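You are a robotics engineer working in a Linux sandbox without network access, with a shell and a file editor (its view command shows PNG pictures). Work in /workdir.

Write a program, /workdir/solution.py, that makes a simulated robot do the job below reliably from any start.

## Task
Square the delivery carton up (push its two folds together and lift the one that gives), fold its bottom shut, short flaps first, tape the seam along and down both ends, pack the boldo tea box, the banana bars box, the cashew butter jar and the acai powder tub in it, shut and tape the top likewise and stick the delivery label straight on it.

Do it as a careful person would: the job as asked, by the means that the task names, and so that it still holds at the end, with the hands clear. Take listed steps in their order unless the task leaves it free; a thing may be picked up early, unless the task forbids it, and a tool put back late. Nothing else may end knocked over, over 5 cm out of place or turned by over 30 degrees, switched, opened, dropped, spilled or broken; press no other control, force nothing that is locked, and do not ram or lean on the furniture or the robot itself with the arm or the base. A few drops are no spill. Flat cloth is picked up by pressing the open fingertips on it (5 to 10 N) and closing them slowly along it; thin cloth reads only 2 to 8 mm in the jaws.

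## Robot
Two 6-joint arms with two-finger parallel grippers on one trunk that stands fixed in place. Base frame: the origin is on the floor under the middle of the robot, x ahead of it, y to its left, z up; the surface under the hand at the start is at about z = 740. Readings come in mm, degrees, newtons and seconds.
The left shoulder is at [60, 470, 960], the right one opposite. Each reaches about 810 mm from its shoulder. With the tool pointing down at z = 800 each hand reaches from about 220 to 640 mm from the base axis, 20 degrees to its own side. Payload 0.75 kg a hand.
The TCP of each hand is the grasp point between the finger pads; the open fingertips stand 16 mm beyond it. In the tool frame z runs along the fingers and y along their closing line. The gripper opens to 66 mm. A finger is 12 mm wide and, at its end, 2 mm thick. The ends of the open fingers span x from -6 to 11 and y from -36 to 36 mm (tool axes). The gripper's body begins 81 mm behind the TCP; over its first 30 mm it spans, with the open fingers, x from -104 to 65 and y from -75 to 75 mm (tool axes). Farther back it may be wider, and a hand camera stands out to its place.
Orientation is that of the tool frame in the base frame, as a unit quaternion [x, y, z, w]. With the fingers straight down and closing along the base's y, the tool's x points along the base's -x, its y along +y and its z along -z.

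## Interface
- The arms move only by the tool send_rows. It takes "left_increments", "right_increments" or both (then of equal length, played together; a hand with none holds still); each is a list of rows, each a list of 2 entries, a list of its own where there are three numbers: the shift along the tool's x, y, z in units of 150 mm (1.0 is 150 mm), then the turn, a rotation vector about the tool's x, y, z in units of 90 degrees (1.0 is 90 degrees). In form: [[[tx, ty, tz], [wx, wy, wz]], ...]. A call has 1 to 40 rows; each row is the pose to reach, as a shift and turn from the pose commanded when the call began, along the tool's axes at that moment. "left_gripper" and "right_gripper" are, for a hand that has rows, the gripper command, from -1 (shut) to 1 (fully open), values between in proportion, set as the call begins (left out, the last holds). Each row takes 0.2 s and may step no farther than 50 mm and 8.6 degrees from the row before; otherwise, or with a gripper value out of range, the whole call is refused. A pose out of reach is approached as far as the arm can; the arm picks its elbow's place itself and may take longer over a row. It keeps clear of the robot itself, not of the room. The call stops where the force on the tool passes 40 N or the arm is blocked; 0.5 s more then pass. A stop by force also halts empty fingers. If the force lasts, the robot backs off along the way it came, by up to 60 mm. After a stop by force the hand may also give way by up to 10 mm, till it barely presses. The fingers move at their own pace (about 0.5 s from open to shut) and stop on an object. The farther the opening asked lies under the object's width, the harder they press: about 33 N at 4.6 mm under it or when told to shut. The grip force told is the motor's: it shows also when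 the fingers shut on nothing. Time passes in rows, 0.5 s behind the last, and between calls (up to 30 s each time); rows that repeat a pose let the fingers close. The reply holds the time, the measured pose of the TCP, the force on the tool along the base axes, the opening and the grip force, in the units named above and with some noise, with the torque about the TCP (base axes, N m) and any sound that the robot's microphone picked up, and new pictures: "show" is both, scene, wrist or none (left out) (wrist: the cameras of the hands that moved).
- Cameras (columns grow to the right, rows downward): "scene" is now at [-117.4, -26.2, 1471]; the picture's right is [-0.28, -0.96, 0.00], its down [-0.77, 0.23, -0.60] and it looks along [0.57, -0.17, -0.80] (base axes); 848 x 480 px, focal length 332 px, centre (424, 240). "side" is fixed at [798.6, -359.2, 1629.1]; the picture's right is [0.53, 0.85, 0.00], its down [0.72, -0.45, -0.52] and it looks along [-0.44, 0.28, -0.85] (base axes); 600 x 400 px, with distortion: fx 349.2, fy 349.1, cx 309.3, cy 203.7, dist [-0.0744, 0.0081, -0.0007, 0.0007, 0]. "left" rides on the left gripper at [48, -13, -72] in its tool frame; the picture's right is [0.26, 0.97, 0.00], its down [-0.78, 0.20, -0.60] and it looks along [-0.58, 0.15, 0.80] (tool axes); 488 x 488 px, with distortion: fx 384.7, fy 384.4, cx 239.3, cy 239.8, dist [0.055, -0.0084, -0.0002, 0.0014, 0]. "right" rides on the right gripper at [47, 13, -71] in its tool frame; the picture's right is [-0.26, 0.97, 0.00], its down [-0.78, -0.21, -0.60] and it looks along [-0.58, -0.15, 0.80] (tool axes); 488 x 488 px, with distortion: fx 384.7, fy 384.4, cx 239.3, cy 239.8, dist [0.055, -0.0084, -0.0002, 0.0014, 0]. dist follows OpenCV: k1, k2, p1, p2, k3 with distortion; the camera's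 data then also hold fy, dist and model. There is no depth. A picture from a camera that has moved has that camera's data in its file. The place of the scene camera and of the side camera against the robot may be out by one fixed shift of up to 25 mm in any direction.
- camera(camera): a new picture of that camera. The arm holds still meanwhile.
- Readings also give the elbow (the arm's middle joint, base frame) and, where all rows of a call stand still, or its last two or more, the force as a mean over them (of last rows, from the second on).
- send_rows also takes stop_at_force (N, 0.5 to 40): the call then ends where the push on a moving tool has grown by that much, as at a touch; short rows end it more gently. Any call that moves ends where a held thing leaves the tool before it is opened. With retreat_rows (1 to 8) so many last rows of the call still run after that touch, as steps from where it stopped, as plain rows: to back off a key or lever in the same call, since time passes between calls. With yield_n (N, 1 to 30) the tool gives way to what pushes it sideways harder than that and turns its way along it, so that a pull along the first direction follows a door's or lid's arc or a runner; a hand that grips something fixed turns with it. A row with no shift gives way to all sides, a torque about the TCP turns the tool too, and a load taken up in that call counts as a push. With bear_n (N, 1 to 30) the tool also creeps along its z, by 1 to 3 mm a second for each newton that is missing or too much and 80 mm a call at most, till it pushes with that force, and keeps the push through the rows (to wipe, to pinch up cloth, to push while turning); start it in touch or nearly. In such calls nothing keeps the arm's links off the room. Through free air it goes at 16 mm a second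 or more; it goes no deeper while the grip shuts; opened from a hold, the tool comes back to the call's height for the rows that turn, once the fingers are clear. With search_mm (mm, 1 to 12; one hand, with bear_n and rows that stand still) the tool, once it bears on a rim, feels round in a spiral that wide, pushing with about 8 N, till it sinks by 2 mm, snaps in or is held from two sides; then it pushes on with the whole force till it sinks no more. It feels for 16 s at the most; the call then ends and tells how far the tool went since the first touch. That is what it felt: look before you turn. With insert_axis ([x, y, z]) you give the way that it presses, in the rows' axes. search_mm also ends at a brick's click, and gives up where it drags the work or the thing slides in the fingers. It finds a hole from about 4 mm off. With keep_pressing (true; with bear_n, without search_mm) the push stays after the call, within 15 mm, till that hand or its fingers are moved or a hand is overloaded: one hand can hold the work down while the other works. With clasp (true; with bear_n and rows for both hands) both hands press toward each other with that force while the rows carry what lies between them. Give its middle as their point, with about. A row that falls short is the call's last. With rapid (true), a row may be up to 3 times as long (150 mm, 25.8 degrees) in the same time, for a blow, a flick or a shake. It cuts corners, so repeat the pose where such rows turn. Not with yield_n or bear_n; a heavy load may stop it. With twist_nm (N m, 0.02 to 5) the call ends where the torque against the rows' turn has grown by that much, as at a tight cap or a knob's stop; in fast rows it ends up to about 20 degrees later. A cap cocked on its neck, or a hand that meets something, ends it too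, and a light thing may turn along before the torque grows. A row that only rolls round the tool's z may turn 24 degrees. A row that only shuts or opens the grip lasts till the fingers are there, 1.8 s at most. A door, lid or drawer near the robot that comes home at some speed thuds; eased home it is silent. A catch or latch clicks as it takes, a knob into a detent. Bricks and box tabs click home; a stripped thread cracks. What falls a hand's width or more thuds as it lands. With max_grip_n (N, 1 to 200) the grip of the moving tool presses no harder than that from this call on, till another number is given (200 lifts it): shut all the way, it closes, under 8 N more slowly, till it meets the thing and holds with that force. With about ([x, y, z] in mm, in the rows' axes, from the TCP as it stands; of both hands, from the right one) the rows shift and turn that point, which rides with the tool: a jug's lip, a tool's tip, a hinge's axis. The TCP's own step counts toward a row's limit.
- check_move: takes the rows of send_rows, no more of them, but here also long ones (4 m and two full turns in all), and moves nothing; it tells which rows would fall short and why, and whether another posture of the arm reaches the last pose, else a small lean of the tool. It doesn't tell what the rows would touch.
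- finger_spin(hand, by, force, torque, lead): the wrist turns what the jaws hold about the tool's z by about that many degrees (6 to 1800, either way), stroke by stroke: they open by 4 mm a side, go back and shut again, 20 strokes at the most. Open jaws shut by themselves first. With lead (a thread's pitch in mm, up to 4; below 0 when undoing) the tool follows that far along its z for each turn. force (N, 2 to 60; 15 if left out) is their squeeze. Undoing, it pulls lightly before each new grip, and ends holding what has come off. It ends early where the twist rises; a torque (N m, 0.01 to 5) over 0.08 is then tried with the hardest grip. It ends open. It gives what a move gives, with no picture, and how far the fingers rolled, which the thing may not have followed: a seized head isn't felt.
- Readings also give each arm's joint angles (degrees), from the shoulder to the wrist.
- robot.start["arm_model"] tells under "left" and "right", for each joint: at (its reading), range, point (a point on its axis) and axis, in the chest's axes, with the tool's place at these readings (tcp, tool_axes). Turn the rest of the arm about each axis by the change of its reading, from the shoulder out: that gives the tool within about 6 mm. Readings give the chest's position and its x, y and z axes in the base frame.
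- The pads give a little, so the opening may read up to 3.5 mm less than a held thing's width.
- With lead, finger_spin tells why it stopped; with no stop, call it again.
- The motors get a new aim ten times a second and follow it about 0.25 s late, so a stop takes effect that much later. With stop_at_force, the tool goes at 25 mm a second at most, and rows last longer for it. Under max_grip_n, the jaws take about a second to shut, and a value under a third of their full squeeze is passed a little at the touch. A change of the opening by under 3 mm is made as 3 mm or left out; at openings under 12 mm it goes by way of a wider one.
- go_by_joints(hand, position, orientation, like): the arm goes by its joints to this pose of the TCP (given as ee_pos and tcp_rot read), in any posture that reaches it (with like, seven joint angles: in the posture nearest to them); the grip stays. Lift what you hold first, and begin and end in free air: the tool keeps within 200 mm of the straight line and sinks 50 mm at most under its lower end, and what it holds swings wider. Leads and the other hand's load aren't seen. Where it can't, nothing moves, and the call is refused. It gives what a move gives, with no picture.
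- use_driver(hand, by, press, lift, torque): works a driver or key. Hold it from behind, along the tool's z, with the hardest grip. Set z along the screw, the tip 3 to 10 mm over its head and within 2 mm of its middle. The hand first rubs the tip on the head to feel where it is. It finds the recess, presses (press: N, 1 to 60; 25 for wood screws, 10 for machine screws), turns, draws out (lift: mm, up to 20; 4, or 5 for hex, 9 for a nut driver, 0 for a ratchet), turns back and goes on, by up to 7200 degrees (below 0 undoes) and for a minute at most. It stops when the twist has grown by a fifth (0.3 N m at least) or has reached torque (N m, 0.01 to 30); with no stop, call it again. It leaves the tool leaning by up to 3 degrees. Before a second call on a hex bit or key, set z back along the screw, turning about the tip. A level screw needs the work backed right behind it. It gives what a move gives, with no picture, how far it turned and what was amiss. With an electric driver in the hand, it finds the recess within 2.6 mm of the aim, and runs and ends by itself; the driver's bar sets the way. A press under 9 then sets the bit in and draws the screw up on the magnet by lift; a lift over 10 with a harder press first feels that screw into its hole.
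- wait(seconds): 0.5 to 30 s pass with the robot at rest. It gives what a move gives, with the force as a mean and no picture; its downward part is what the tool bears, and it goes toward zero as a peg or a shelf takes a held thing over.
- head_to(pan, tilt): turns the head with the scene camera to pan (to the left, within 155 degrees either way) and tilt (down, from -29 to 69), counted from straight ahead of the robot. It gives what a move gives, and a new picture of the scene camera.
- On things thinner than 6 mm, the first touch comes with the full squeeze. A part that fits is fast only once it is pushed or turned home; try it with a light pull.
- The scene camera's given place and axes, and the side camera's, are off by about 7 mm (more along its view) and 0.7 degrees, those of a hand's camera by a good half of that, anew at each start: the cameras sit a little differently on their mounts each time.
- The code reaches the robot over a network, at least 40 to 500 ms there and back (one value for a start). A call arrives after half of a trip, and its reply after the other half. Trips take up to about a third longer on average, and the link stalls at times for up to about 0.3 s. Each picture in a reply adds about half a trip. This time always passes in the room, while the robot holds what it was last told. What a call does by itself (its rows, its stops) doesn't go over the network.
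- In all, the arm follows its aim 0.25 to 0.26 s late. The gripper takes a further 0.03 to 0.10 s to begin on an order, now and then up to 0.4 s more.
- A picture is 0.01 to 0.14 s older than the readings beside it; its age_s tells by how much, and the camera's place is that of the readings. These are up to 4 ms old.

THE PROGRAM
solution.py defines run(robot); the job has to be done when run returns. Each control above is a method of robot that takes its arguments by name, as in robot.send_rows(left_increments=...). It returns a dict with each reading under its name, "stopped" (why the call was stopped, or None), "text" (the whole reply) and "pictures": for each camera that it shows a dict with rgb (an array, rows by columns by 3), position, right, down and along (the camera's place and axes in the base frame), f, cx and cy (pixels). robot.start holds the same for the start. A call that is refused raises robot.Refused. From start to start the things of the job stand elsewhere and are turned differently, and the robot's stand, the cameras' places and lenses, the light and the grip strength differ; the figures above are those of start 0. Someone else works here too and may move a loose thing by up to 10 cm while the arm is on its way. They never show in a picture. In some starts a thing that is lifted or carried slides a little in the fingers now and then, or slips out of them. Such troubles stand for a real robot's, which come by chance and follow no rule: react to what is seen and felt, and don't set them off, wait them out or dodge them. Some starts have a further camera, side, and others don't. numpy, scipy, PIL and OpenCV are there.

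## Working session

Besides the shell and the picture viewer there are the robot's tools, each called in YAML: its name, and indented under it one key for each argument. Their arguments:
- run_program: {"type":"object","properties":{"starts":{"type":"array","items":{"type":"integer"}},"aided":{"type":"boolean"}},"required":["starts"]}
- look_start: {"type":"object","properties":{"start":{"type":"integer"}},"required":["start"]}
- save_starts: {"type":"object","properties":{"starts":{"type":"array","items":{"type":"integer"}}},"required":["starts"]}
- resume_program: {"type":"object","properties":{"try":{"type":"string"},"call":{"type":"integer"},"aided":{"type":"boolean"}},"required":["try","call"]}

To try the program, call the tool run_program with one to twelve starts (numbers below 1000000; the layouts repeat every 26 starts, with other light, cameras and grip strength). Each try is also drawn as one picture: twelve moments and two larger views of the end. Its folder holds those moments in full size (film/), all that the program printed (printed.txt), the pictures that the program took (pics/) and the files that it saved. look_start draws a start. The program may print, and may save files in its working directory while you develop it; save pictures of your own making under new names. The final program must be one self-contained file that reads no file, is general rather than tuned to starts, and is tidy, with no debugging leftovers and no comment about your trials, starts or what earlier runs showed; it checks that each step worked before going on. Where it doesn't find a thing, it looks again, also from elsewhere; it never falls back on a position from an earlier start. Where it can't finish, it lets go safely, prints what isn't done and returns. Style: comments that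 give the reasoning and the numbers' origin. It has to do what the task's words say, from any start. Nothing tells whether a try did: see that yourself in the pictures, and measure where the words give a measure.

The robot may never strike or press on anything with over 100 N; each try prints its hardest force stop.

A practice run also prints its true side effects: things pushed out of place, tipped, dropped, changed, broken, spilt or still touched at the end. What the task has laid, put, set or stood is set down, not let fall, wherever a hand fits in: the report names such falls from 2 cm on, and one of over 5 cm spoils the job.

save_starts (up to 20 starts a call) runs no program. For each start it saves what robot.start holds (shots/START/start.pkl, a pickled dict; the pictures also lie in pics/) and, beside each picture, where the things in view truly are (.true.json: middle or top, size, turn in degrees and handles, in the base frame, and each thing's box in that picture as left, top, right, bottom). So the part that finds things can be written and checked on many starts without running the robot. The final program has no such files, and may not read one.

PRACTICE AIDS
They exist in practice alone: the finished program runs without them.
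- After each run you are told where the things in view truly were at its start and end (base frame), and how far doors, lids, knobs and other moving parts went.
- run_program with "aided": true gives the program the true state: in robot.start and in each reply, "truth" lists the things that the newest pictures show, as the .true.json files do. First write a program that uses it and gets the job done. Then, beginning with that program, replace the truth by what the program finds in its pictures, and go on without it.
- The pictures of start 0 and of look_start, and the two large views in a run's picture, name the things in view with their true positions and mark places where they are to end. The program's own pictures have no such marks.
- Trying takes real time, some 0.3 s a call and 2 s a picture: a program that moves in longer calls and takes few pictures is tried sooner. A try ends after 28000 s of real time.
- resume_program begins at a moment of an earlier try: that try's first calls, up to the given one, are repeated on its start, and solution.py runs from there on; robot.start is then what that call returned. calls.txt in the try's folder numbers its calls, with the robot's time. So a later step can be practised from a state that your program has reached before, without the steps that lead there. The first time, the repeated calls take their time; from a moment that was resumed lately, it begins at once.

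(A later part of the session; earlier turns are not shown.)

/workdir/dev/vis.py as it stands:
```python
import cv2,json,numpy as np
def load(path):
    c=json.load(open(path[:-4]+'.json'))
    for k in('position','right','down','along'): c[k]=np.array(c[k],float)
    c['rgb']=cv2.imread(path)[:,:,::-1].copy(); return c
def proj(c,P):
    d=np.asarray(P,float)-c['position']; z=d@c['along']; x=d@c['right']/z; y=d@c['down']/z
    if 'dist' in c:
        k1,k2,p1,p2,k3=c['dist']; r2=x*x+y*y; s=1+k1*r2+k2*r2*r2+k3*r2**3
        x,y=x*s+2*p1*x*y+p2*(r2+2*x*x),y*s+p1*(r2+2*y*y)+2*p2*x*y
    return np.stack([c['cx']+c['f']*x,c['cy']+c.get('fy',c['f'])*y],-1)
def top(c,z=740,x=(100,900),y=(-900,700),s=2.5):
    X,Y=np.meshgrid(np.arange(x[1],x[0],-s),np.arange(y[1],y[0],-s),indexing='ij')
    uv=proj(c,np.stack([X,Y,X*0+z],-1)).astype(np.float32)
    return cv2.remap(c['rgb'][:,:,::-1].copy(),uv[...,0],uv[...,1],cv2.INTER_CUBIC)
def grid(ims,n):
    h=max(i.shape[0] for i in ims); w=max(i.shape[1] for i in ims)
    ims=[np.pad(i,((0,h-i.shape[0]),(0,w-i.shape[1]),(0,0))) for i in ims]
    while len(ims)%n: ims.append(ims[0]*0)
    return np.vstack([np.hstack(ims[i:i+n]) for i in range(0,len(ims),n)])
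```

```bash
cd /workdir && sed -n 284,428p src/60_job.py
```

```text
            carton.state, self.sprung = np.r_[goal, np.zeros(5)], (0,) * 4
            self.do("carry down", way)
            self.grip(right=40)
            self.do("away", way)
        self.follow(carton, 32)

    def check_pinch(self, hand):
        if not 1 < self.opening(hand) < 9:
            raise Trouble("the fingers do not hold the flap")

    def pinch(self, way):
        self.do("pinch", way)
        self.grip(rows=4, **{way.hand: 0})
        self.check_pinch(way.hand)

    def clasp(self, ways, swept):
        """Take the carton between both hands along their ways, slowly at either end; 8 N hold it."""
        self.make_room(swept, *map(self.swept, ways))
        self.travel(*ways)
        self.confirm(self.carton)
        self.settle(*HANDS)
        self.do("meet", *ways)
        pairs = list(zip(*(way.poses("turn") for way in ways)))
        for k, (left, right) in enumerate(pairs):
            push = 14 * unit(right[0] - left[0])
            pace = 25 if 1 < k < len(pairs) - 1 else 7
            self.move(dict(left=[left], right=[right]), pace, push=dict(left=push, right=-push))
        self.do("away", *ways)

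    def steer(self, y, yaw, within=18):
        """Slide the standing carton to a station, unless it is within so many mm of it and a third as many degrees."""
        carton, cramped = self.carton, sum(isinstance(why, Cramped) for why in self.troubles)
        goal, within = self.station(y + ASIDE[cramped], yaw), 12 if cramped else within
        if gap_between(filling(carton.at(np.r_[goal, carton.state[4:]])), self.fixtures()) < 20:
            goal = self.station(y, yaw)
        # The full carton would bend an upright flap that is held far from its crease; folded flaps leave room for less.
        side, depth, opening = (LEFT, 20, 20) if self.sprung[RIGHT] else (RIGHT, 40 if self.loose_goods else 64, 36)
        for _ in range(3):
            off = goal - carton.state[:4]
            if norm(off[:2]) < within and abs(off[3]) < within / 3:
                return
            states = np.linspace(carton.state, np.r_[goal, carton.state[4:]], 5)
            path = [(state[:3], rot_z(state[3])) for state in states]
            swept = np.vstack([filling(carton.at(state)) for state in states])
            pinches = steer_ways(path, side, carton.state[4 + LEFT] * (side == LEFT), depth)
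            way = self.sprung[side] < 90 and possible(self.plan, "right", pinches, None, opening, (carton,))
            if way:
                self.make_room(swept, self.swept(way))
                self.travel(way)
                self.confirm(carton)
                self.pinch(way)
                self.do("slide", way)
                self.grip(right=opening)
                self.do("away", way)
            else:
                path = [(0, shifted(pose, -Z * HIGH / 2)) for pose in path]
                ways = [self.plan(hand, clasp_ways(path, hand), None, WIDE, (carton, *HANDS)) for hand in HANDS]
                self.clasp(ways, swept)
            carton.state = states[-1]
            self.park(*HANDS)
            self.follow(carton, 60)

    # -- shutting an end
    def see_flaps(self, *expected):
        self.carton.state[4:8] = expected
        self.follow(self.carton, 20)

    def push_short_flaps(self, near, far):
        """Fold both short flaps at once, so that the pushes balance.

        Where one has given way before the other, it has gone soft and no longer does that.
        It then goes first, and is held down so hard that the carton cannot slide.
        """
        carton = self.carton
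        ahead = carton.state[4 + FAR] - carton.state[4 + NEAR]
        carton.guesses = [(a, 0, b, 0, carton.state[8]) for a, b in itertools.product((0, 18, 36, 54), repeat=2)]
        self.do("near", near, far)
        self.settle(*HANDS)
        if abs(ahead) > 15:
            soft = far if ahead > 0 else near
            self.do("tip lean flat", soft)
            soft.legs |= {name: leg(push=soft.legs[name].push * (1, 1, 0) - 12 * Z) for name in ("tip", "lean")}
        self.do("tip lean flat", near, far)
        self.do("away", far)
        self.see_flaps(54, 0, 94, 0)
        if carton.state[4 + FAR] < 40 or carton.state[4 + NEAR] < 75:
            raise Trouble("a short flap has not gone down")

    def fold_short_flaps(self):
        """Fold both short flaps, and the left long one till it keeps them down; gives the way that holds them."""
        carton = self.carton
        near = self.plan("left", fold_near_ways(), carton, 36, (NEAR, "right"))
        far = self.plan("right", fold_far_ways(), carton, 44, (FAR, NEAR, "left"), least=-3)
        self.make_room(self.swept(near), self.swept(far))
        self.reach(near, far)
        self.push_short_flaps(near, far)
        hold = self.choose("right", hold_shorts_ways(), carton, WIDE, (FAR, NEAR), least=-3)
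        self.move(dict(right=hold.poses("over")), 25, dict(right=WIDE))
        self.settle("right")
        self.do("press hold", hold)
        self.do("away", near)
        self.see_flaps(90, 0, 90, 0)
        if carton.state[4 + NEAR] < 75:
            raise Trouble("the short flaps have sprung up")
        pinch = self.choose("left", break_left_ways(), carton, 30, (carton,), enough=5)
        self.travel(pinch)
        self.pinch(pinch)
        self.do("turn back", pinch)
        self.sprung, carton.guesses = (85, 35, 85, 0), ()
        self.grip(left=30)
        self.do("away", pinch)
        self.see_flaps(90, 35, 90, 0)
        return hold

    def shut(self):
        """Fold the upper flaps in, the short ones first. The long ones spring half open, but keep those down."""
        carton = self.carton
        self.steer(*FOLDING, 30 if self.sprung[LEFT] else 18)
        hold = None if self.sprung[LEFT] else self.fold_short_flaps()
        if not self.sprung[RIGHT]:
            left = self.choose("left", fold_left_ways(), carton, WIDE, (carton,))
            self.travel(left)
            self.do("down near", left)
            self.sprung = 88, 52, 88, 0
            if hold:
                self.do("away", hold)
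            self.see_flaps(90, 90, 90, 0)
            right = self.choose("right", fold_right_ways(), carton, 36, (carton,))
            self.travel(right)
            self.do("near", right)
            self.settle("right")
            self.do("tip lean flat", left, right)
            self.sprung = 88, 52, 88, 52
            self.call("wait", seconds=4)
            self.do("away", left, right)
        self.park(*HANDS)
        self.see_flaps(*self.sprung)
        views = self.look("scene")
        for side in SIDES:
            self.scan(carton, views, 4 + side, (self.sprung[side], 0))
        if 0 in carton.state[4:8]:
            self.sprung = self.sprung[FAR], carton.state[4 + LEFT], self.sprung[NEAR], carton.state[4 + RIGHT]
            raise Trouble("a flap still stands up")

    # -- taping
```

```bash
cd /workdir && cat src/50_bench.py
```

```text
# -------------------------------------------------------- seeing and handling
SURE = 0.3    # a match from which on a thing counts as seen
STRAY = 110.0  # how far someone may have moved a thing


def mark_step(thing):
    """A spacing that gives some hundred marks on a thing's edges."""
    return max(max(part.half) for part in thing.parts) / 10 + 2


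class Bench(Room):
    """The robot at the table, with its cameras."""

    def __init__(self, robot):
        super().__init__(robot)
        self.errors = None
        self.whites = {}
        self.hidden = set()  # the things that did not show under the hand, but did once it had drawn back
        self.table = Thing("table", table_shape, (-20, 20), (6,))

    def shoot(self, camera):
        picture = self.call("camera", camera=camera)["pictures"][camera]
        joints, openings = ({hand: read(hand) for hand in HANDS} for read in (self.read_joints, self.opening))
        return View(camera, picture, joints, openings)

    def develop(self, view):
        view.correct(self.errors)
        view.white = self.whites.get(view.name, view.white)
        for hand in HANDS:
            view.cover(arm_spheres(hand, view.joints[hand] + self.arms[hand].zero, view.openings[hand]))
        return view

    def look(self, *cameras):
        return [self.develop(self.shoot(camera)) for camera in cameras]

    def calibrate(self):
        """Look at the table from many postures, and learn from that where the joints and cameras truly are."""
        # Till the things are found, the arms keep above the goods and short of the table's far half.
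        unknown = Thing("unknown", lambda: [block((700, 0, 40), (1800, 3000, 80)),
                                            block((790, -150, 150), (400, 1000, 280))])
        unknown.state = vec(0, 0, TABLE, 0)
        self.things = [unknown]
        for hand, arm in self.arms.items():
            arm.q, arm.sent = self.joints(hand), self.read_pose(hand)
        for hand in HANDS:
            self.take_charge(hand)
        self.park(*HANDS)
        self.call("head_to", pan=-10, tilt=48)
        views = []
        for hand in HANDS:
            for q in TOUR[hand]:
                self.travel(Stand(hand, vec(*q)))
                self.call("wait", seconds=0.8)  # a picture is older than its readings, so the arm has to be at rest
                views.append(self.shoot(hand))
            self.park(hand)
        views.insert(0, self.shoot("scene"))
        self.errors = calibrate(views)
        for hand, arm in self.arms.items():
            arm.q, arm.zero = arm.q - arm.zero + self.errors[hand][:6], self.errors[hand][:6]
        self.things = []
        ahead = cells_round((520, -130), (150, 550), 10) @ np.eye(2, 3) + TABLE * Z
        tones = [look_up(view.tones, view.project(ahead))[view.shows(ahead)] for view in map(self.develop, views)]
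        for camera in DOUBT:  # the brighter half of what lies ahead is bare table
            seen = np.vstack([some for some, view in zip(tones, views) if view.name == camera])
            self.whites[camera] = np.median(seen[seen[:, 0] >= np.median(seen[:, 0])], 0)
        return list(map(self.develop, views))

    def take_charge(self, hand):
        """Rows count from the pose last commanded; a small joint move makes that a known one."""
        self.swing(hand, self.joints(hand) - vec(0, 2, 1, 0, 0, 0))

    def screens(self, thing):
        """The parts that may hide a thing."""
        carried = [placed(self.load(hand), self.pose(hand)) for hand in self.held if self.held[hand][0] is not thing]
        return sum(carried, self.obstacles((thing, "table")))

    def refit(self, thing, views, starts=None, rise=0):
        """Correct a thing's state from the best of some guesses; tells how well it shows there, 0 if not.

        rise: the doubt of its height.
        """
        others, step = self.screens(thing), mark_step(thing)
        doubt = np.r_[6, 6, rise, 4 * (np.ptp(thing.yaws) > 1), thing.loose]
        found = [(0, thing.state)]
        for start in starts or [thing.state]:
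            state = fit(thing.at, start, doubt, views, others, step)
            edges, colour = match(views, thing.at(state), others, step)[0], paint(views[0], thing.at(state))[0]
            stayed = start is thing.state  # then plain edges will do, for an arm's shadow changes the colours
            if edges >= SURE and colour >= 0.2 or stayed and edges >= 1.5 * SURE:
                found.append((edges + 0.5 * colour + 0.04 * stayed, state))
        score, thing.state = max(found, key=lambda one: one[0])
        return score

    def search(self, thing, view, cells=None, yaws=None, more=()):
        """Seek a thing in a view at some places, else all over the table; more views help to fit it."""
        parts = thing.at(thing.state * np.r_[0, 0, 1, 0, np.ones(len(thing.loose))])
        if cells is None:
            cells = cells_round(self.table.parts[0].middle[:2], (480, 720), 8)
            free = gaps_to(np.c_[cells, np.full(len(cells), self.top + 30)], self.screens(thing)) > 5
            cells = cells[free & (self.inside_table(cells) > -20)]
            core = min((part for part in parts if part.colour not in (None, "white")),
                       key=lambda part: (not part.round, norm(part.middle[:2])))
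            spots = cells[np.argsort(-paint(view, [core], (cells - core.middle[:2]) @ np.eye(2, 3)))[:1500]]
            cells = cells[cdist(cells, spots).min(1) <= norm(core.middle[:2]) + 1]
        reach = max(norm(part.middle[:2]) + max(part.half) for part in parts)
        yaws = np.arange(*(yaws or thing.yaws), atan2(14, reach))
        others, step = self.screens(thing), 2 * mark_step(thing)
        guesses = [sweep(thing.at, np.r_[thing.state[:4], angles], view, others, step, cells, yaws)
                   for angles in dict.fromkeys([tuple(thing.state[4:]), *thing.guesses])]
        return self.refit(thing, [view, *more], [thing.state, *guesses[0], *(some[0] for some in guesses[1:] if some)])

    def search_fallen(self, good, view):
        """Seek a good upright anywhere, and toppled where its colour shows nearby; that has to match twice as well."""
        state, cells = good.state, cells_round(good.state[:2], 240, 6)
        spots = cells[view.likeness(cells @ np.eye(2, 3) + (self.top + 25) * Z, good.colour) > 0.4]
        found = [(1e-6, good.tilt, state)]
        for tilt in good.tilts if len(spots) else (0,):
            good.tip(tilt)
            score = self.search(good, view, cells[cdist(cells, spots).min(1) < 35] if tilt else None)
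            found.append((score * (not tilt or score > 1.9 * SURE), tilt, good.state))
            good.state = state
        score, tilt, good.state = max(found, key=lambda one: one[0])
        good.tip(tilt)
        return score > SURE

    def scan(self, thing, views, index, values):
        """Set one of a thing's measures to that of some values at which it matches best."""
        others, step = self.screens(thing), mark_step(thing)
        thing.state = max((np.r_[thing.state[:index], value, thing.state[index + 1:]] for value in values),
                          key=lambda state: match(views, thing.at(state), others, step)[0])

    def find_table(self, view):
        """Its far edge and its ends give its place; at its near edge the picture darkens most toward the robot."""
        table, depths = self.table, np.arange(620, 820, 2)
        for guess in sweep(table.at, vec(0, 0, TABLE, 0, 720), view, self.screens(table), 100,
                           cells_round((1000, -180), (160, 280), 10), np.arange(*table.yaws, 1.0)):
            lines = guess[:3] + (np.linspace(-600 * Y, 600 * Y, 80) - depths[:, None, None] * X) @ rot_z(guess[3]).T
            bright = look_up(view.tones, view.project(lines))[..., 0]
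            drops = np.clip(bright[:-6] - bright[6:], -1, 1).mean(1)
            table.state = np.r_[guess[:4], depths[3 + drops.argmax()]]
            if self.refit(table, [view]):
                return
        raise Trouble("the table's edges do not show")

    def inside_table(self, points):
        """How far inside the table's edges points lie."""
        top, = self.table.parts
        return (top.half[:2] - np.abs((points[..., :2] - top.middle[:2]) @ top.axes[:2, :2])).min(-1)

    def follow(self, thing, within=24, hands=()):
        """See where a thing has got to, with the head's camera and those of some hands; tells how far off it was."""
        view, *more = self.look("scene", *hands)
        before = thing.state
        yaws = before[3] + np.clip(thing.yaws - np.mean(thing.yaws), -min(30, within / 2), min(30, within / 2))
        if not self.search(thing, view, cells_round(before[:2], within, 4 + within / 60), tuple(yaws), more):
            raise Trouble(f"the {thing.name} is not where it should be")
        return norm(thing.state[:2] - before[:2]) + abs(thing.state[3] - before[3])

    def confirm(self, thing, hands=()):
        """Make sure that no one has moved a thing since it was last seen, unless the hand has proved to hide it."""
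        off = possible(self.follow, thing, STRAY, hands)
        if off is None and thing not in self.hidden:
            self.hidden.add(thing)
            raise Trouble(f"the {thing.name} does not show")
        self.hidden.discard(thing)
        if off and off > 12:
            raise Trouble(f"the {thing.name} has been moved")

    def watch(self, hand, eyes, target):
        """A picture of a place by a hand's camera, from one of some points."""
        picture = self.robot.start["pictures"][hand]
        p, R = pose_in(self.robot.start, hand)
        mount = inverse(compose(inverse((p, R)), (vec(*picture["position"]), tool(picture["along"], R[:, 1]))))
        poses = [compose((eye, tool(target - eye, Y + 0.01 * X) @ rot_z(roll)), mount)
                 for eye in eyes for roll in range(0, 360, 30)]
        self.travel(self.choose(hand, (dict(over=leg(pose)) for pose in poses), least=ROOMY, enough=ROOMY))
        return self.look(hand)[0]

    def find(self, *things):
        """Seek things with the arms out of the way; where the head's camera fails, the hands' look from above."""
        self.park(*(hand for hand in HANDS if not self.arms[hand].push.any()))
        view, = self.look("scene")
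        lost = [thing for thing in things if not self.refit(thing, [view]) or thing.loose]
        self.things = [thing for thing in self.things if thing not in lost]
        for hand, y in ((None, 0), ("left", 250), ("left", 0), ("right", -250), ("right", -550)):
            if hand and lost and not self.arms[hand].push.any():
                eyes = [vec(x, (y + SHOULDER[hand][1]) / 2, 1200) for x in (380, 300)]
                view = self.watch(hand, eyes, vec(480, y, self.top))
                self.park(hand)
            for thing in list(lost):
                if (self.search_fallen if isinstance(thing, Good) else self.search)(thing, view):
                    lost.remove(thing)
                    self.things.append(thing)
        self.things += lost
        self.hidden -= set(lost)
        if lost:
            raise Trouble("not to be found: " + ", ".join(thing.name for thing in lost))

    def reach(self, *ways):
        """Travel to where ways begin, and look once more from there before the hands close in."""
        thing, hands = ways[0].thing, [way.hand for way in ways]
        self.travel(*ways)
        self.settle(*hands)
        self.confirm(thing, hands)
        self.do("over", *ways)
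        self.settle(*hands)

    def centre(self, way):
        """Where the cameras disagree, the hand's own knows best whether a thing lies between the fingers."""
        hand, thing, shifts = way.hand, way.thing, cells_round((0, 0), 21, 2) @ np.eye(2, 3)
        scores = match(self.look(hand), thing.parts, self.screens(thing), mark_step(thing), shifts)
        closing = unit(self.pose(hand)[1][:, 1] * (1, 1, 0))
        off = shifts[scores.argmax()] @ closing
        if scores.max() > SURE and abs(off) > 3:
            thing.state = np.r_[thing.state[:3] + off * closing, thing.state[3:]]
            self.do("over", way)
            self.settle(hand)

    def take(self, way, width, force, kg):
        """Grip a way's thing and lift it."""
        hand, thing = way.hand, way.thing
        self.reach(way)
        self.centre(way)
        self.do("down", way)
        self.grip(rows=6, force=force, **{hand: 0})
        if abs(self.opening(hand) - width) > 7:
            raise Trouble(f"the fingers missed the {thing.name}")
        self.things.remove(thing)
        self.held[hand] = thing, inverse(way.legs["down"].poses[-1])
        self.arms[hand].load = kg
        self.do("up", way)

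    def let_go(self, hand, opening):
        thing, grip = self.held.pop(hand)
        p, R = compose(self.pose(hand), grip)
        thing.state = np.r_[p[:2], thing.state[2], atan2(R[1, 0], R[0, 0]), thing.state[4:]]
        self.things.append(thing)
        self.arms[hand].load = 0.0
        self.grip(**{hand: opening})

    def set_down(self, way):
        self.travel(Stand(way.hand, way.start))
        self.settle(way.hand)
        self.do("down", way)
        self.let_go(way.hand, way.opening)
        self.do("up", way)

    def put_back(self, hand, *onto):
        thing, grip = self.held[hand]
        poses = [compose((thing.state[:3] + Z, rot_z(thing.state[3] + yaw)), inverse(grip)) for yaw in ASKEW]
        self.set_down(self.choose(hand, (put_legs(pose, 75) for pose in poses), None, WIDE, onto, least=0))

    def withdraw(self):
        """After a trouble: let go of the carton, draw the hands back, and note what has dropped out of them."""
        self.call("wait", seconds=1.5)  # by then emptied fingers have shut
        for hand in HANDS:
            arm = self.arms[hand]
            if arm.load and self.opening(hand) < 9:
                self.let_go(hand, 30)
            elif hand not in self.held and self.opening(hand) < 9:
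                self.grip(**{hand: 20})
            (p, R), gap = arm.aim, self.gauge(hand)
            if gap(arm.q) < ROOMY:
                back = 0 if hand in self.held else -R[:, 2]
                for way in ([40 * back + 10 * Z, 80 * back + 30 * Z], [30 * back + 10 * Z, 80 * Z], [80 * Z], [30 * Z]):
                    if possible(self.move, {hand: [(p + by, R) for by in way]}, 20):
                        break
            if norm(self.miss(hand)) > ASTRAY / 2:
                self.take_charge(hand)
```

```bash
cd /workdir && cat dev/x2.py; cat dev/cl.py; cat dev/e.py; cat mk.sh; cat dev/once.py; ls dev
```

```text
from tr import *
import multiprocessing as mp
def one(d):
    t=Try(d); out=[]
    if not t.cal: return out
    for c,name,ids,b in t.of('refit'):
        if name=='carton' and len(ids)==1:
            j=t.job(c); k=j.carton; s=k.state.copy()
            if len(s)==9 and tuple(s[4:8]) in((54,0,94,0),(90,0,90,0)):
                v=t.view(ids[0],j); j.look=lambda *a:[v]; sc=[]; old=j.refit
                def refit(th,V,starts): 
                    r=[]
                    for st in starts: th.state=s.copy(); r.append((old(th,V,[st]),th.state))
                    sc.append(r); return 1
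                j.refit=refit
                k.guesses=[(a,0,b,0,s[8]) for a,b in itertools.product((0,18,36,54),repeat=2)]; t0=time.time(); j.follow(k,20)
                ok=lambda x:x[4]>=40 and x[6]>=75
                g=max([r for r in sc[0] if ok(r[1])],key=lambda r:r[0]); w=max([r for r in sc[0] if not ok(r[1])]+[(0,s)],key=lambda r:r[0])
                out.append((round(g[0]-w[0],2),d[-11:],c,round(g[0],2),I(g[1]-s),I(w[1]-s),round(time.time()-t0)))
    return out
cv2.setNumThreads(1)
D=sum([sorted(glob.glob('/workdir/runs/%s_start*'%r)) for r in sys.argv[1:]],[])
with mp.Pool(2) as p: O=sum(p.map(one,D),[])
print(len(O),np.percentile([o[3]*100 for o in O],[0,5,50])); [print(*o) for o in sorted(O)[:8]]
"""rebuilding what a clean try saw"""
from pv import *
def I(v): return str(np.round(v).astype(int).tolist()).replace(' ','')
PARK=vec(0,-25,95,0,60,0)
class Clean(Job):
    def __init__(s,name,n):
        s.d='/workdir/runs/%s_start%d/pics/'%(name,n)
        class F: start=pickle.load(open('/workdir/shots/%d/start.pkl'%n,'rb'))
        Job.__init__(s,F); s.files=sorted((os.path.basename(f)[:-4] for f in glob.glob(s.d+'*.png') if '000_' not in f),key=lambda f:int(f.split('_')[0])); s.k=1
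        for h,a in s.arms.items(): a.q=PARK.copy()
    def pic(s,f):
        c=json.load(open(s.d+f+'.json')); c['rgb']=cv2.imread(s.d+f+'.png')[:,:,::-1].copy(); return c
    def q_of(s,f,bend):
        h=f.split('_')[1]; cam=lambda c:View(h,c,None).given
        return posture(h,compose(cam(s.pic(f)),compose(inverse(cam(s.robot.start['pictures'][h])),pose_in(s.robot.start,h))),bend)
    def raw(s,f,bend=1,o=45,**q):
        h=f.split('_')[1]; Q={k:PARK for k in HANDS}; Q.update(q)
        if h in HANDS and h not in q: Q[h]=s.q_of(f,bend)
        return View(h,s.pic(f),Q,{k:o for k in HANDS})
    def v(s,*a,**k): return s.develop(s.raw(*a,**k))
    def shoot(s,cam):
        f=s.files[s.k]; s.k+=1; assert f.endswith(cam),(f,cam)
        return s.raw(f,getattr(s,'bend',1),66)
    def travel(s,*w): s.bend=w[0].start[4]
    def park(s,*a): pass
    def take_charge(s,h): pass
    def call(s,*a,**k): pass
def show(ims,n=4): cv2.imwrite('/workdir/v/a.png',grid(ims,min(n,len(ims))))
import sys; sys.path.insert(0,'/workdir/dev')
def sub(f,a,b):
    f='/workdir/src/'+f; s=open(f).read(); assert s.count(a)==1,(f,a,s.count(a)); open(f,'w').write(s.replace(a,b))
def cut(f,a,z,b):
    f='/workdir/src/'+f; s=open(f).read(); assert s.count(a)==1,(f,a,s.count(a)); i=s.index(a); k=s.index(z,i); open(f,'w').write(s[:i]+b+s[k:])
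W,J,B,R,G,S,F,T='45_ways.py','60_job.py','50_bench.py','25_room.py','20_rig.py','30_sight.py','35_fit.py','40_things.py'
#!/bin/sh
# [UPTO=n] [SNAP=0] [LIMIT=s] mk.sh [runs/X/ckN.pkl ...] : development build of solution.py
cd /workdir; cat src/*.py dev/dbg.py $EXTRA > solution.py; echo "UPTO,SNAP,LIMIT=${UPTO:-99},${SNAP:-1},${LIMIT:-6000}" >> solution.py
if [ -n "$1" ]; then python3 -c "
import base64,zlib,pickle,sys
B=[open(f,'rb').read() for f in sys.argv[1:]]; open('solution.py','a').write('RESUME=%r\n'%base64.b64encode(zlib.compress(pickle.dumps(B)))); print('resume at calls',[pickle.loads(b)[1] for b in B])" "$@"; fi
python3 -m py_compile solution.py
ONCE=1
agree.py
agree2.py
c1.py
c10.py
c11.py
c2.py
c3.py
c4.py
c5.py
c6.py
c7.py
c8.py
c9.py
cal1.py
cal2.py
cal3.py
cal4.py
cal5.py
cal6.py
cg.py
cl.py
dbg.py
drop.py
e.py
e40.py
ed.py
feas.py
fl.py
g1.py
g2.py
g3.py
hist.py
lay.py
layouts.py
msgs.py
once.py
pic.py
pickable.py
pics.py
pk2.py
plot.py
pv.py
s1.py
s2.py
s3.py
shake.py
stiff.py
stress.py
stubs.py
t1.py
t2.py
t3.py
t4.py
t5.py
t6.py
t7.py
tol.py
tol.sh
tour2.py
tp1.py
tp2.py
tp3.py
tp4.py
tr.py
tw.py
two.py
vis.py
x.py
x2.py
```

```bash
cd /workdir && ls runs/091_start84/pics/*.png | xargs -n1 basename | tr '\n' ' '; echo; grep -n -A12 "^TOUR" src/*.py; cat dev/agree2.py | head -40; cat dev/pv.py | head -40
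```

```text
000_left.png 000_right.png 000_scene.png 000_side.png 005_scene.png 007_left.png 010_left.png 012_left.png 015_left.png 018_left.png 021_left.png 026_left.png 030_left.png 033_left.png 036_left.png 040_right.png 043_right.png 045_right.png 048_right.png 050_right.png 053_right.png 055_right.png 061_right.png 064_right.png 066_right.png 069_scene.png 070_scene.png 075_scene.png 076_left.png 088_scene.png 092_scene.png 093_left.png 107_scene.png 111_scene.png 116_scene.png 118_scene.png 123_scene.png 125_scene.png 126_left.png 127_right.png 150_scene.png 158_scene.png 160_scene.png 169_scene.png 174_scene.png 175_left.png 176_right.png 185_scene.png 190_scene.png 200_scene.png 204_scene.png 205_left.png 206_right.png 209_scene.png 211_scene.png 218_scene.png 222_scene.png 223_left.png 224_right.png 235_scene.png 241_scene.png 250_scene.png 252_scene.png 256_scene.png 258_scene.png 265_scene.png 269_scene.png 270_left.png 271_right.png 283_scene.png 290_scene.png 299_scene.png 301_scene.png 308_scene.png 312_scene.png 313_left.png 314_right.png 323_scene.png 330_scene.png 340_scene.png 342_left.png 345_left.png 348_scene.png 351_scene.png 353_left.png 356_left.png 
src/30_sight.py:8:TOUR = {"left": [(79, -10, 63, -43, 102, 116), (73, -7, 67, -25, 66, 106), (60, -8, 77, 30, 49, 76),
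src/30_sight.py-9-                 (27, 29, 66, 64, 66, 26), (27, 19, 73, 32, 87, 3), (56, 45, 61, -38, 47, 7),
src/30_sight.py-10-                 (74, 50, 60, -83, 70, -112), (93, -25, 146, -54, 73, 28), (92, -35, 150, -106, 51, -97),
src/30_sight.py-11-                 (3, -40, 140, -97, -64, -139), (5, 0, 148, -79, -76, 147), (74, 42, 65, 104, -61, 47),
src/30_sight.py-12-                 (77, 43, 67, 132, -65, -125)],
src/30_sight.py-13-        "right": [(64, -9, 75, 11, 48, 83), (77, -4, 63, -33, 75, 112), (71, -6, 67, -25, 113, 106),
src/30_sight.py-14-                  (-29, -25, 141, 59, 86, -41), (-40, -23, 146, 72, 97, -21), (35, 18, 77, 41, 46, 93),
src/30_sight.py-15-                  (55, 47, 58, -52, 93, 10), (64, 36, 63, -59, 74, -77), (100, -17, 133, -93, 76, -80),
src/30_sight.py-16-                  (93, -17, 156, -60, 83, 47), (-18, 10, 113, -121, -83, 133), (83, -43, 157, 72, -53, 70),
src/30_sight.py-17-                  (60, 42, 63, 140, -67, -79)]}
src/30_sight.py-18-
src/30_sight.py-19-# The tones of things less the table's, measured in pictures under many lights.
src/30_sight.py-20-COLOURS = {"white": (0, -0.03, 0), "card": (-0.62, 0.55, 0.06), "green": (-0.5, -0.06, 0.4),
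from tr import *
import multiprocessing as mp
def one(d):
    t=Try(d); out=[]
    if not t.cal: return out
    F={r[0]:r for r in t.of('fitted')}
    for c,name,ids,b in t.of('refit'):
        if len(ids)==2 and name not in('carton','label'):
            j=t.job(c); th=next(x for x in [j.gun,*j.berths] if x.name==name)
            if norm(F[c][2][:2]-th.state[:2])>12: continue
            if isinstance(th,Good): th.tip(getattr(th,'tilt',0))
            th.state=s=F[c][2].copy(); v=t.view(ids[1],j); o=j.screens(th); st=mark_step(th)
            cells=cells_round((0,0),21,2)@np.eye(2,3); m=match([v],th.parts,o,st,cells); dd=cells[m.argmax()]
            im=None
            if norm(dd)>4.5 and m.max()>.25:
                im=cv2.resize(overlay(v,[th.parts,placed(th.parts,(dd,np.eye(3)))]),(300,300),interpolation=cv2.INTER_AREA); cv2.putText(im,'%s %s %.2f/%.2f'%(d[-2:],I(dd[:2]),m.max(),m[len(m)//2]),(3,14),0,.5,(0,0,255),1)
            out.append((name,norm(dd),m.max(),im))
    return out
cv2.setNumThreads(1)
D=sum([sorted(glob.glob('/workdir/runs/%s_start*'%r)) for r in sys.argv[1:]],[])
with mp.Pool(2) as p: O=sum(p.map(one,D),[])
for n in set(o[0] for o in O):
    a=np.array([o[1:3] for o in O if o[0]==n]); print(n,len(a),np.percentile(a[:,0],[50,80,95]),np.round(100*np.percentile(a[:,1],[3,10,50])))
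ims=[o[3] for o in sorted(O,key=lambda o:-o[1]) if o[3] is not None]; print(len(ims)); show(ims[:15],5)
import glob,pickle,time,sys,json,os
for f in sorted(glob.glob('/workdir/src/*.py')): exec(compile(open(f).read(),f,'exec'))
np.set_printoptions(precision=1,suppress=True,linewidth=170)
from vis import grid
def tour(d):
    E=pickle.load(open(d+'/err.pkl','rb')); V=[]; T={}
    for n,c,q,t in pickle.load(open(d+'/tour.pkl','rb')):
        c['rgb']=cv2.imdecode(c['rgb'],1); V.append(View(n,c,q).correct(E)); T.update({k['name']:k for k in t})
    return V,T
def crop(v,P,size=300,marks=(),pad=12):
    uv=v.project(np.array(P)); c=(uv.min(0)+uv.max(0))/2; k=size/(np.ptp(uv,axis=0).max()+pad*2); M=np.array([[k,0,size/2-k*c[0]],[0,k,size/2-k*c[1]]])
    a=cv2.warpAffine(np.ascontiguousarray(v.rgb[:,:,::-1]),M,(size,size),flags=cv2.INTER_CUBIC)
    for p in uv: cv2.circle(a,tuple(np.int32((M@[*p,1])*16)),14,(255,0,255),-1,cv2.LINE_AA,4)
    return a
def overlay(v,partsets,k=1,box=None,others=()):
    a=cv2.resize(np.ascontiguousarray(v.rgb[:,:,::-1]),None,fx=k,fy=k,interpolation=cv2.INTER_CUBIC); allp=[]
    for parts,c in zip(partsets,[(255,0,255),(0,200,0),(255,128,0),(0,0,255)]*9):
        P=seen_marks(v,parts,list(others),max(3,max(max(p.half) for p in parts)/25))[2]
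        if len(P): allp.append(v.project(P))
        for p in v.project(P): cv2.circle(a,tuple(np.int32(((p+.5)*k-.5)*16)),10,c,-1,cv2.LINE_AA,4)
    if box:
        P=np.vstack(allp) if allp else np.array([[0,0],v.rgb.shape[1::-1]]); c=(P.min(0)+P.max(0))/2*k; s=box/(np.ptp(P,axis=0).max()*k*1.25+20)
        a=cv2.warpAffine(a,np.array([[s,0,box/2-s*c[0]],[0,s,box/2-s*c[1]]]),(box,box),flags=cv2.INTER_AREA)
    return a
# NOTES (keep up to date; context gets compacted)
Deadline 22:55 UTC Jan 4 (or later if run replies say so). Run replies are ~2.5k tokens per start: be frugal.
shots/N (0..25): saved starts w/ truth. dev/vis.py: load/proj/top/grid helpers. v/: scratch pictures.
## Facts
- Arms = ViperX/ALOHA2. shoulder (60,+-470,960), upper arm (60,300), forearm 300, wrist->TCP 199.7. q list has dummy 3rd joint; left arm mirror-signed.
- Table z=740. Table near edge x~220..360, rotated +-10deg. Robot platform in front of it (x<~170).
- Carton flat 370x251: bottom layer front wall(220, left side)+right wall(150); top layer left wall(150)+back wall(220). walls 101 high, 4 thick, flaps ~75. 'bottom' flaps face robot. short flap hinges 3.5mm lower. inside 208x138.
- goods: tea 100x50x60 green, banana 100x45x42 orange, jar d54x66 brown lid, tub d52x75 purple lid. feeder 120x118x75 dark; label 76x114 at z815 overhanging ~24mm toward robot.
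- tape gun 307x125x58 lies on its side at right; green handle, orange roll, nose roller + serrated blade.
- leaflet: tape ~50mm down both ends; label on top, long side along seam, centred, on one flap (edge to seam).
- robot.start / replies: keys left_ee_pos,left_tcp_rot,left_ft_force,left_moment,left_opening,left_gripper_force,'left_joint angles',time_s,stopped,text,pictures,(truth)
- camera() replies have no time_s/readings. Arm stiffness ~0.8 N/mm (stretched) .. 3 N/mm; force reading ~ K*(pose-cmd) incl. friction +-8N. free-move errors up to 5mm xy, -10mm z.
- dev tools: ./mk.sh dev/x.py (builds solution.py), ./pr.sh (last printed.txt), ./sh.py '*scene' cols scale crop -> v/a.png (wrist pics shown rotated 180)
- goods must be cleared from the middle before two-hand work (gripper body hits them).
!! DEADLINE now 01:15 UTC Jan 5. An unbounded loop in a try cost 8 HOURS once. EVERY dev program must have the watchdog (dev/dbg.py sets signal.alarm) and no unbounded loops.
```

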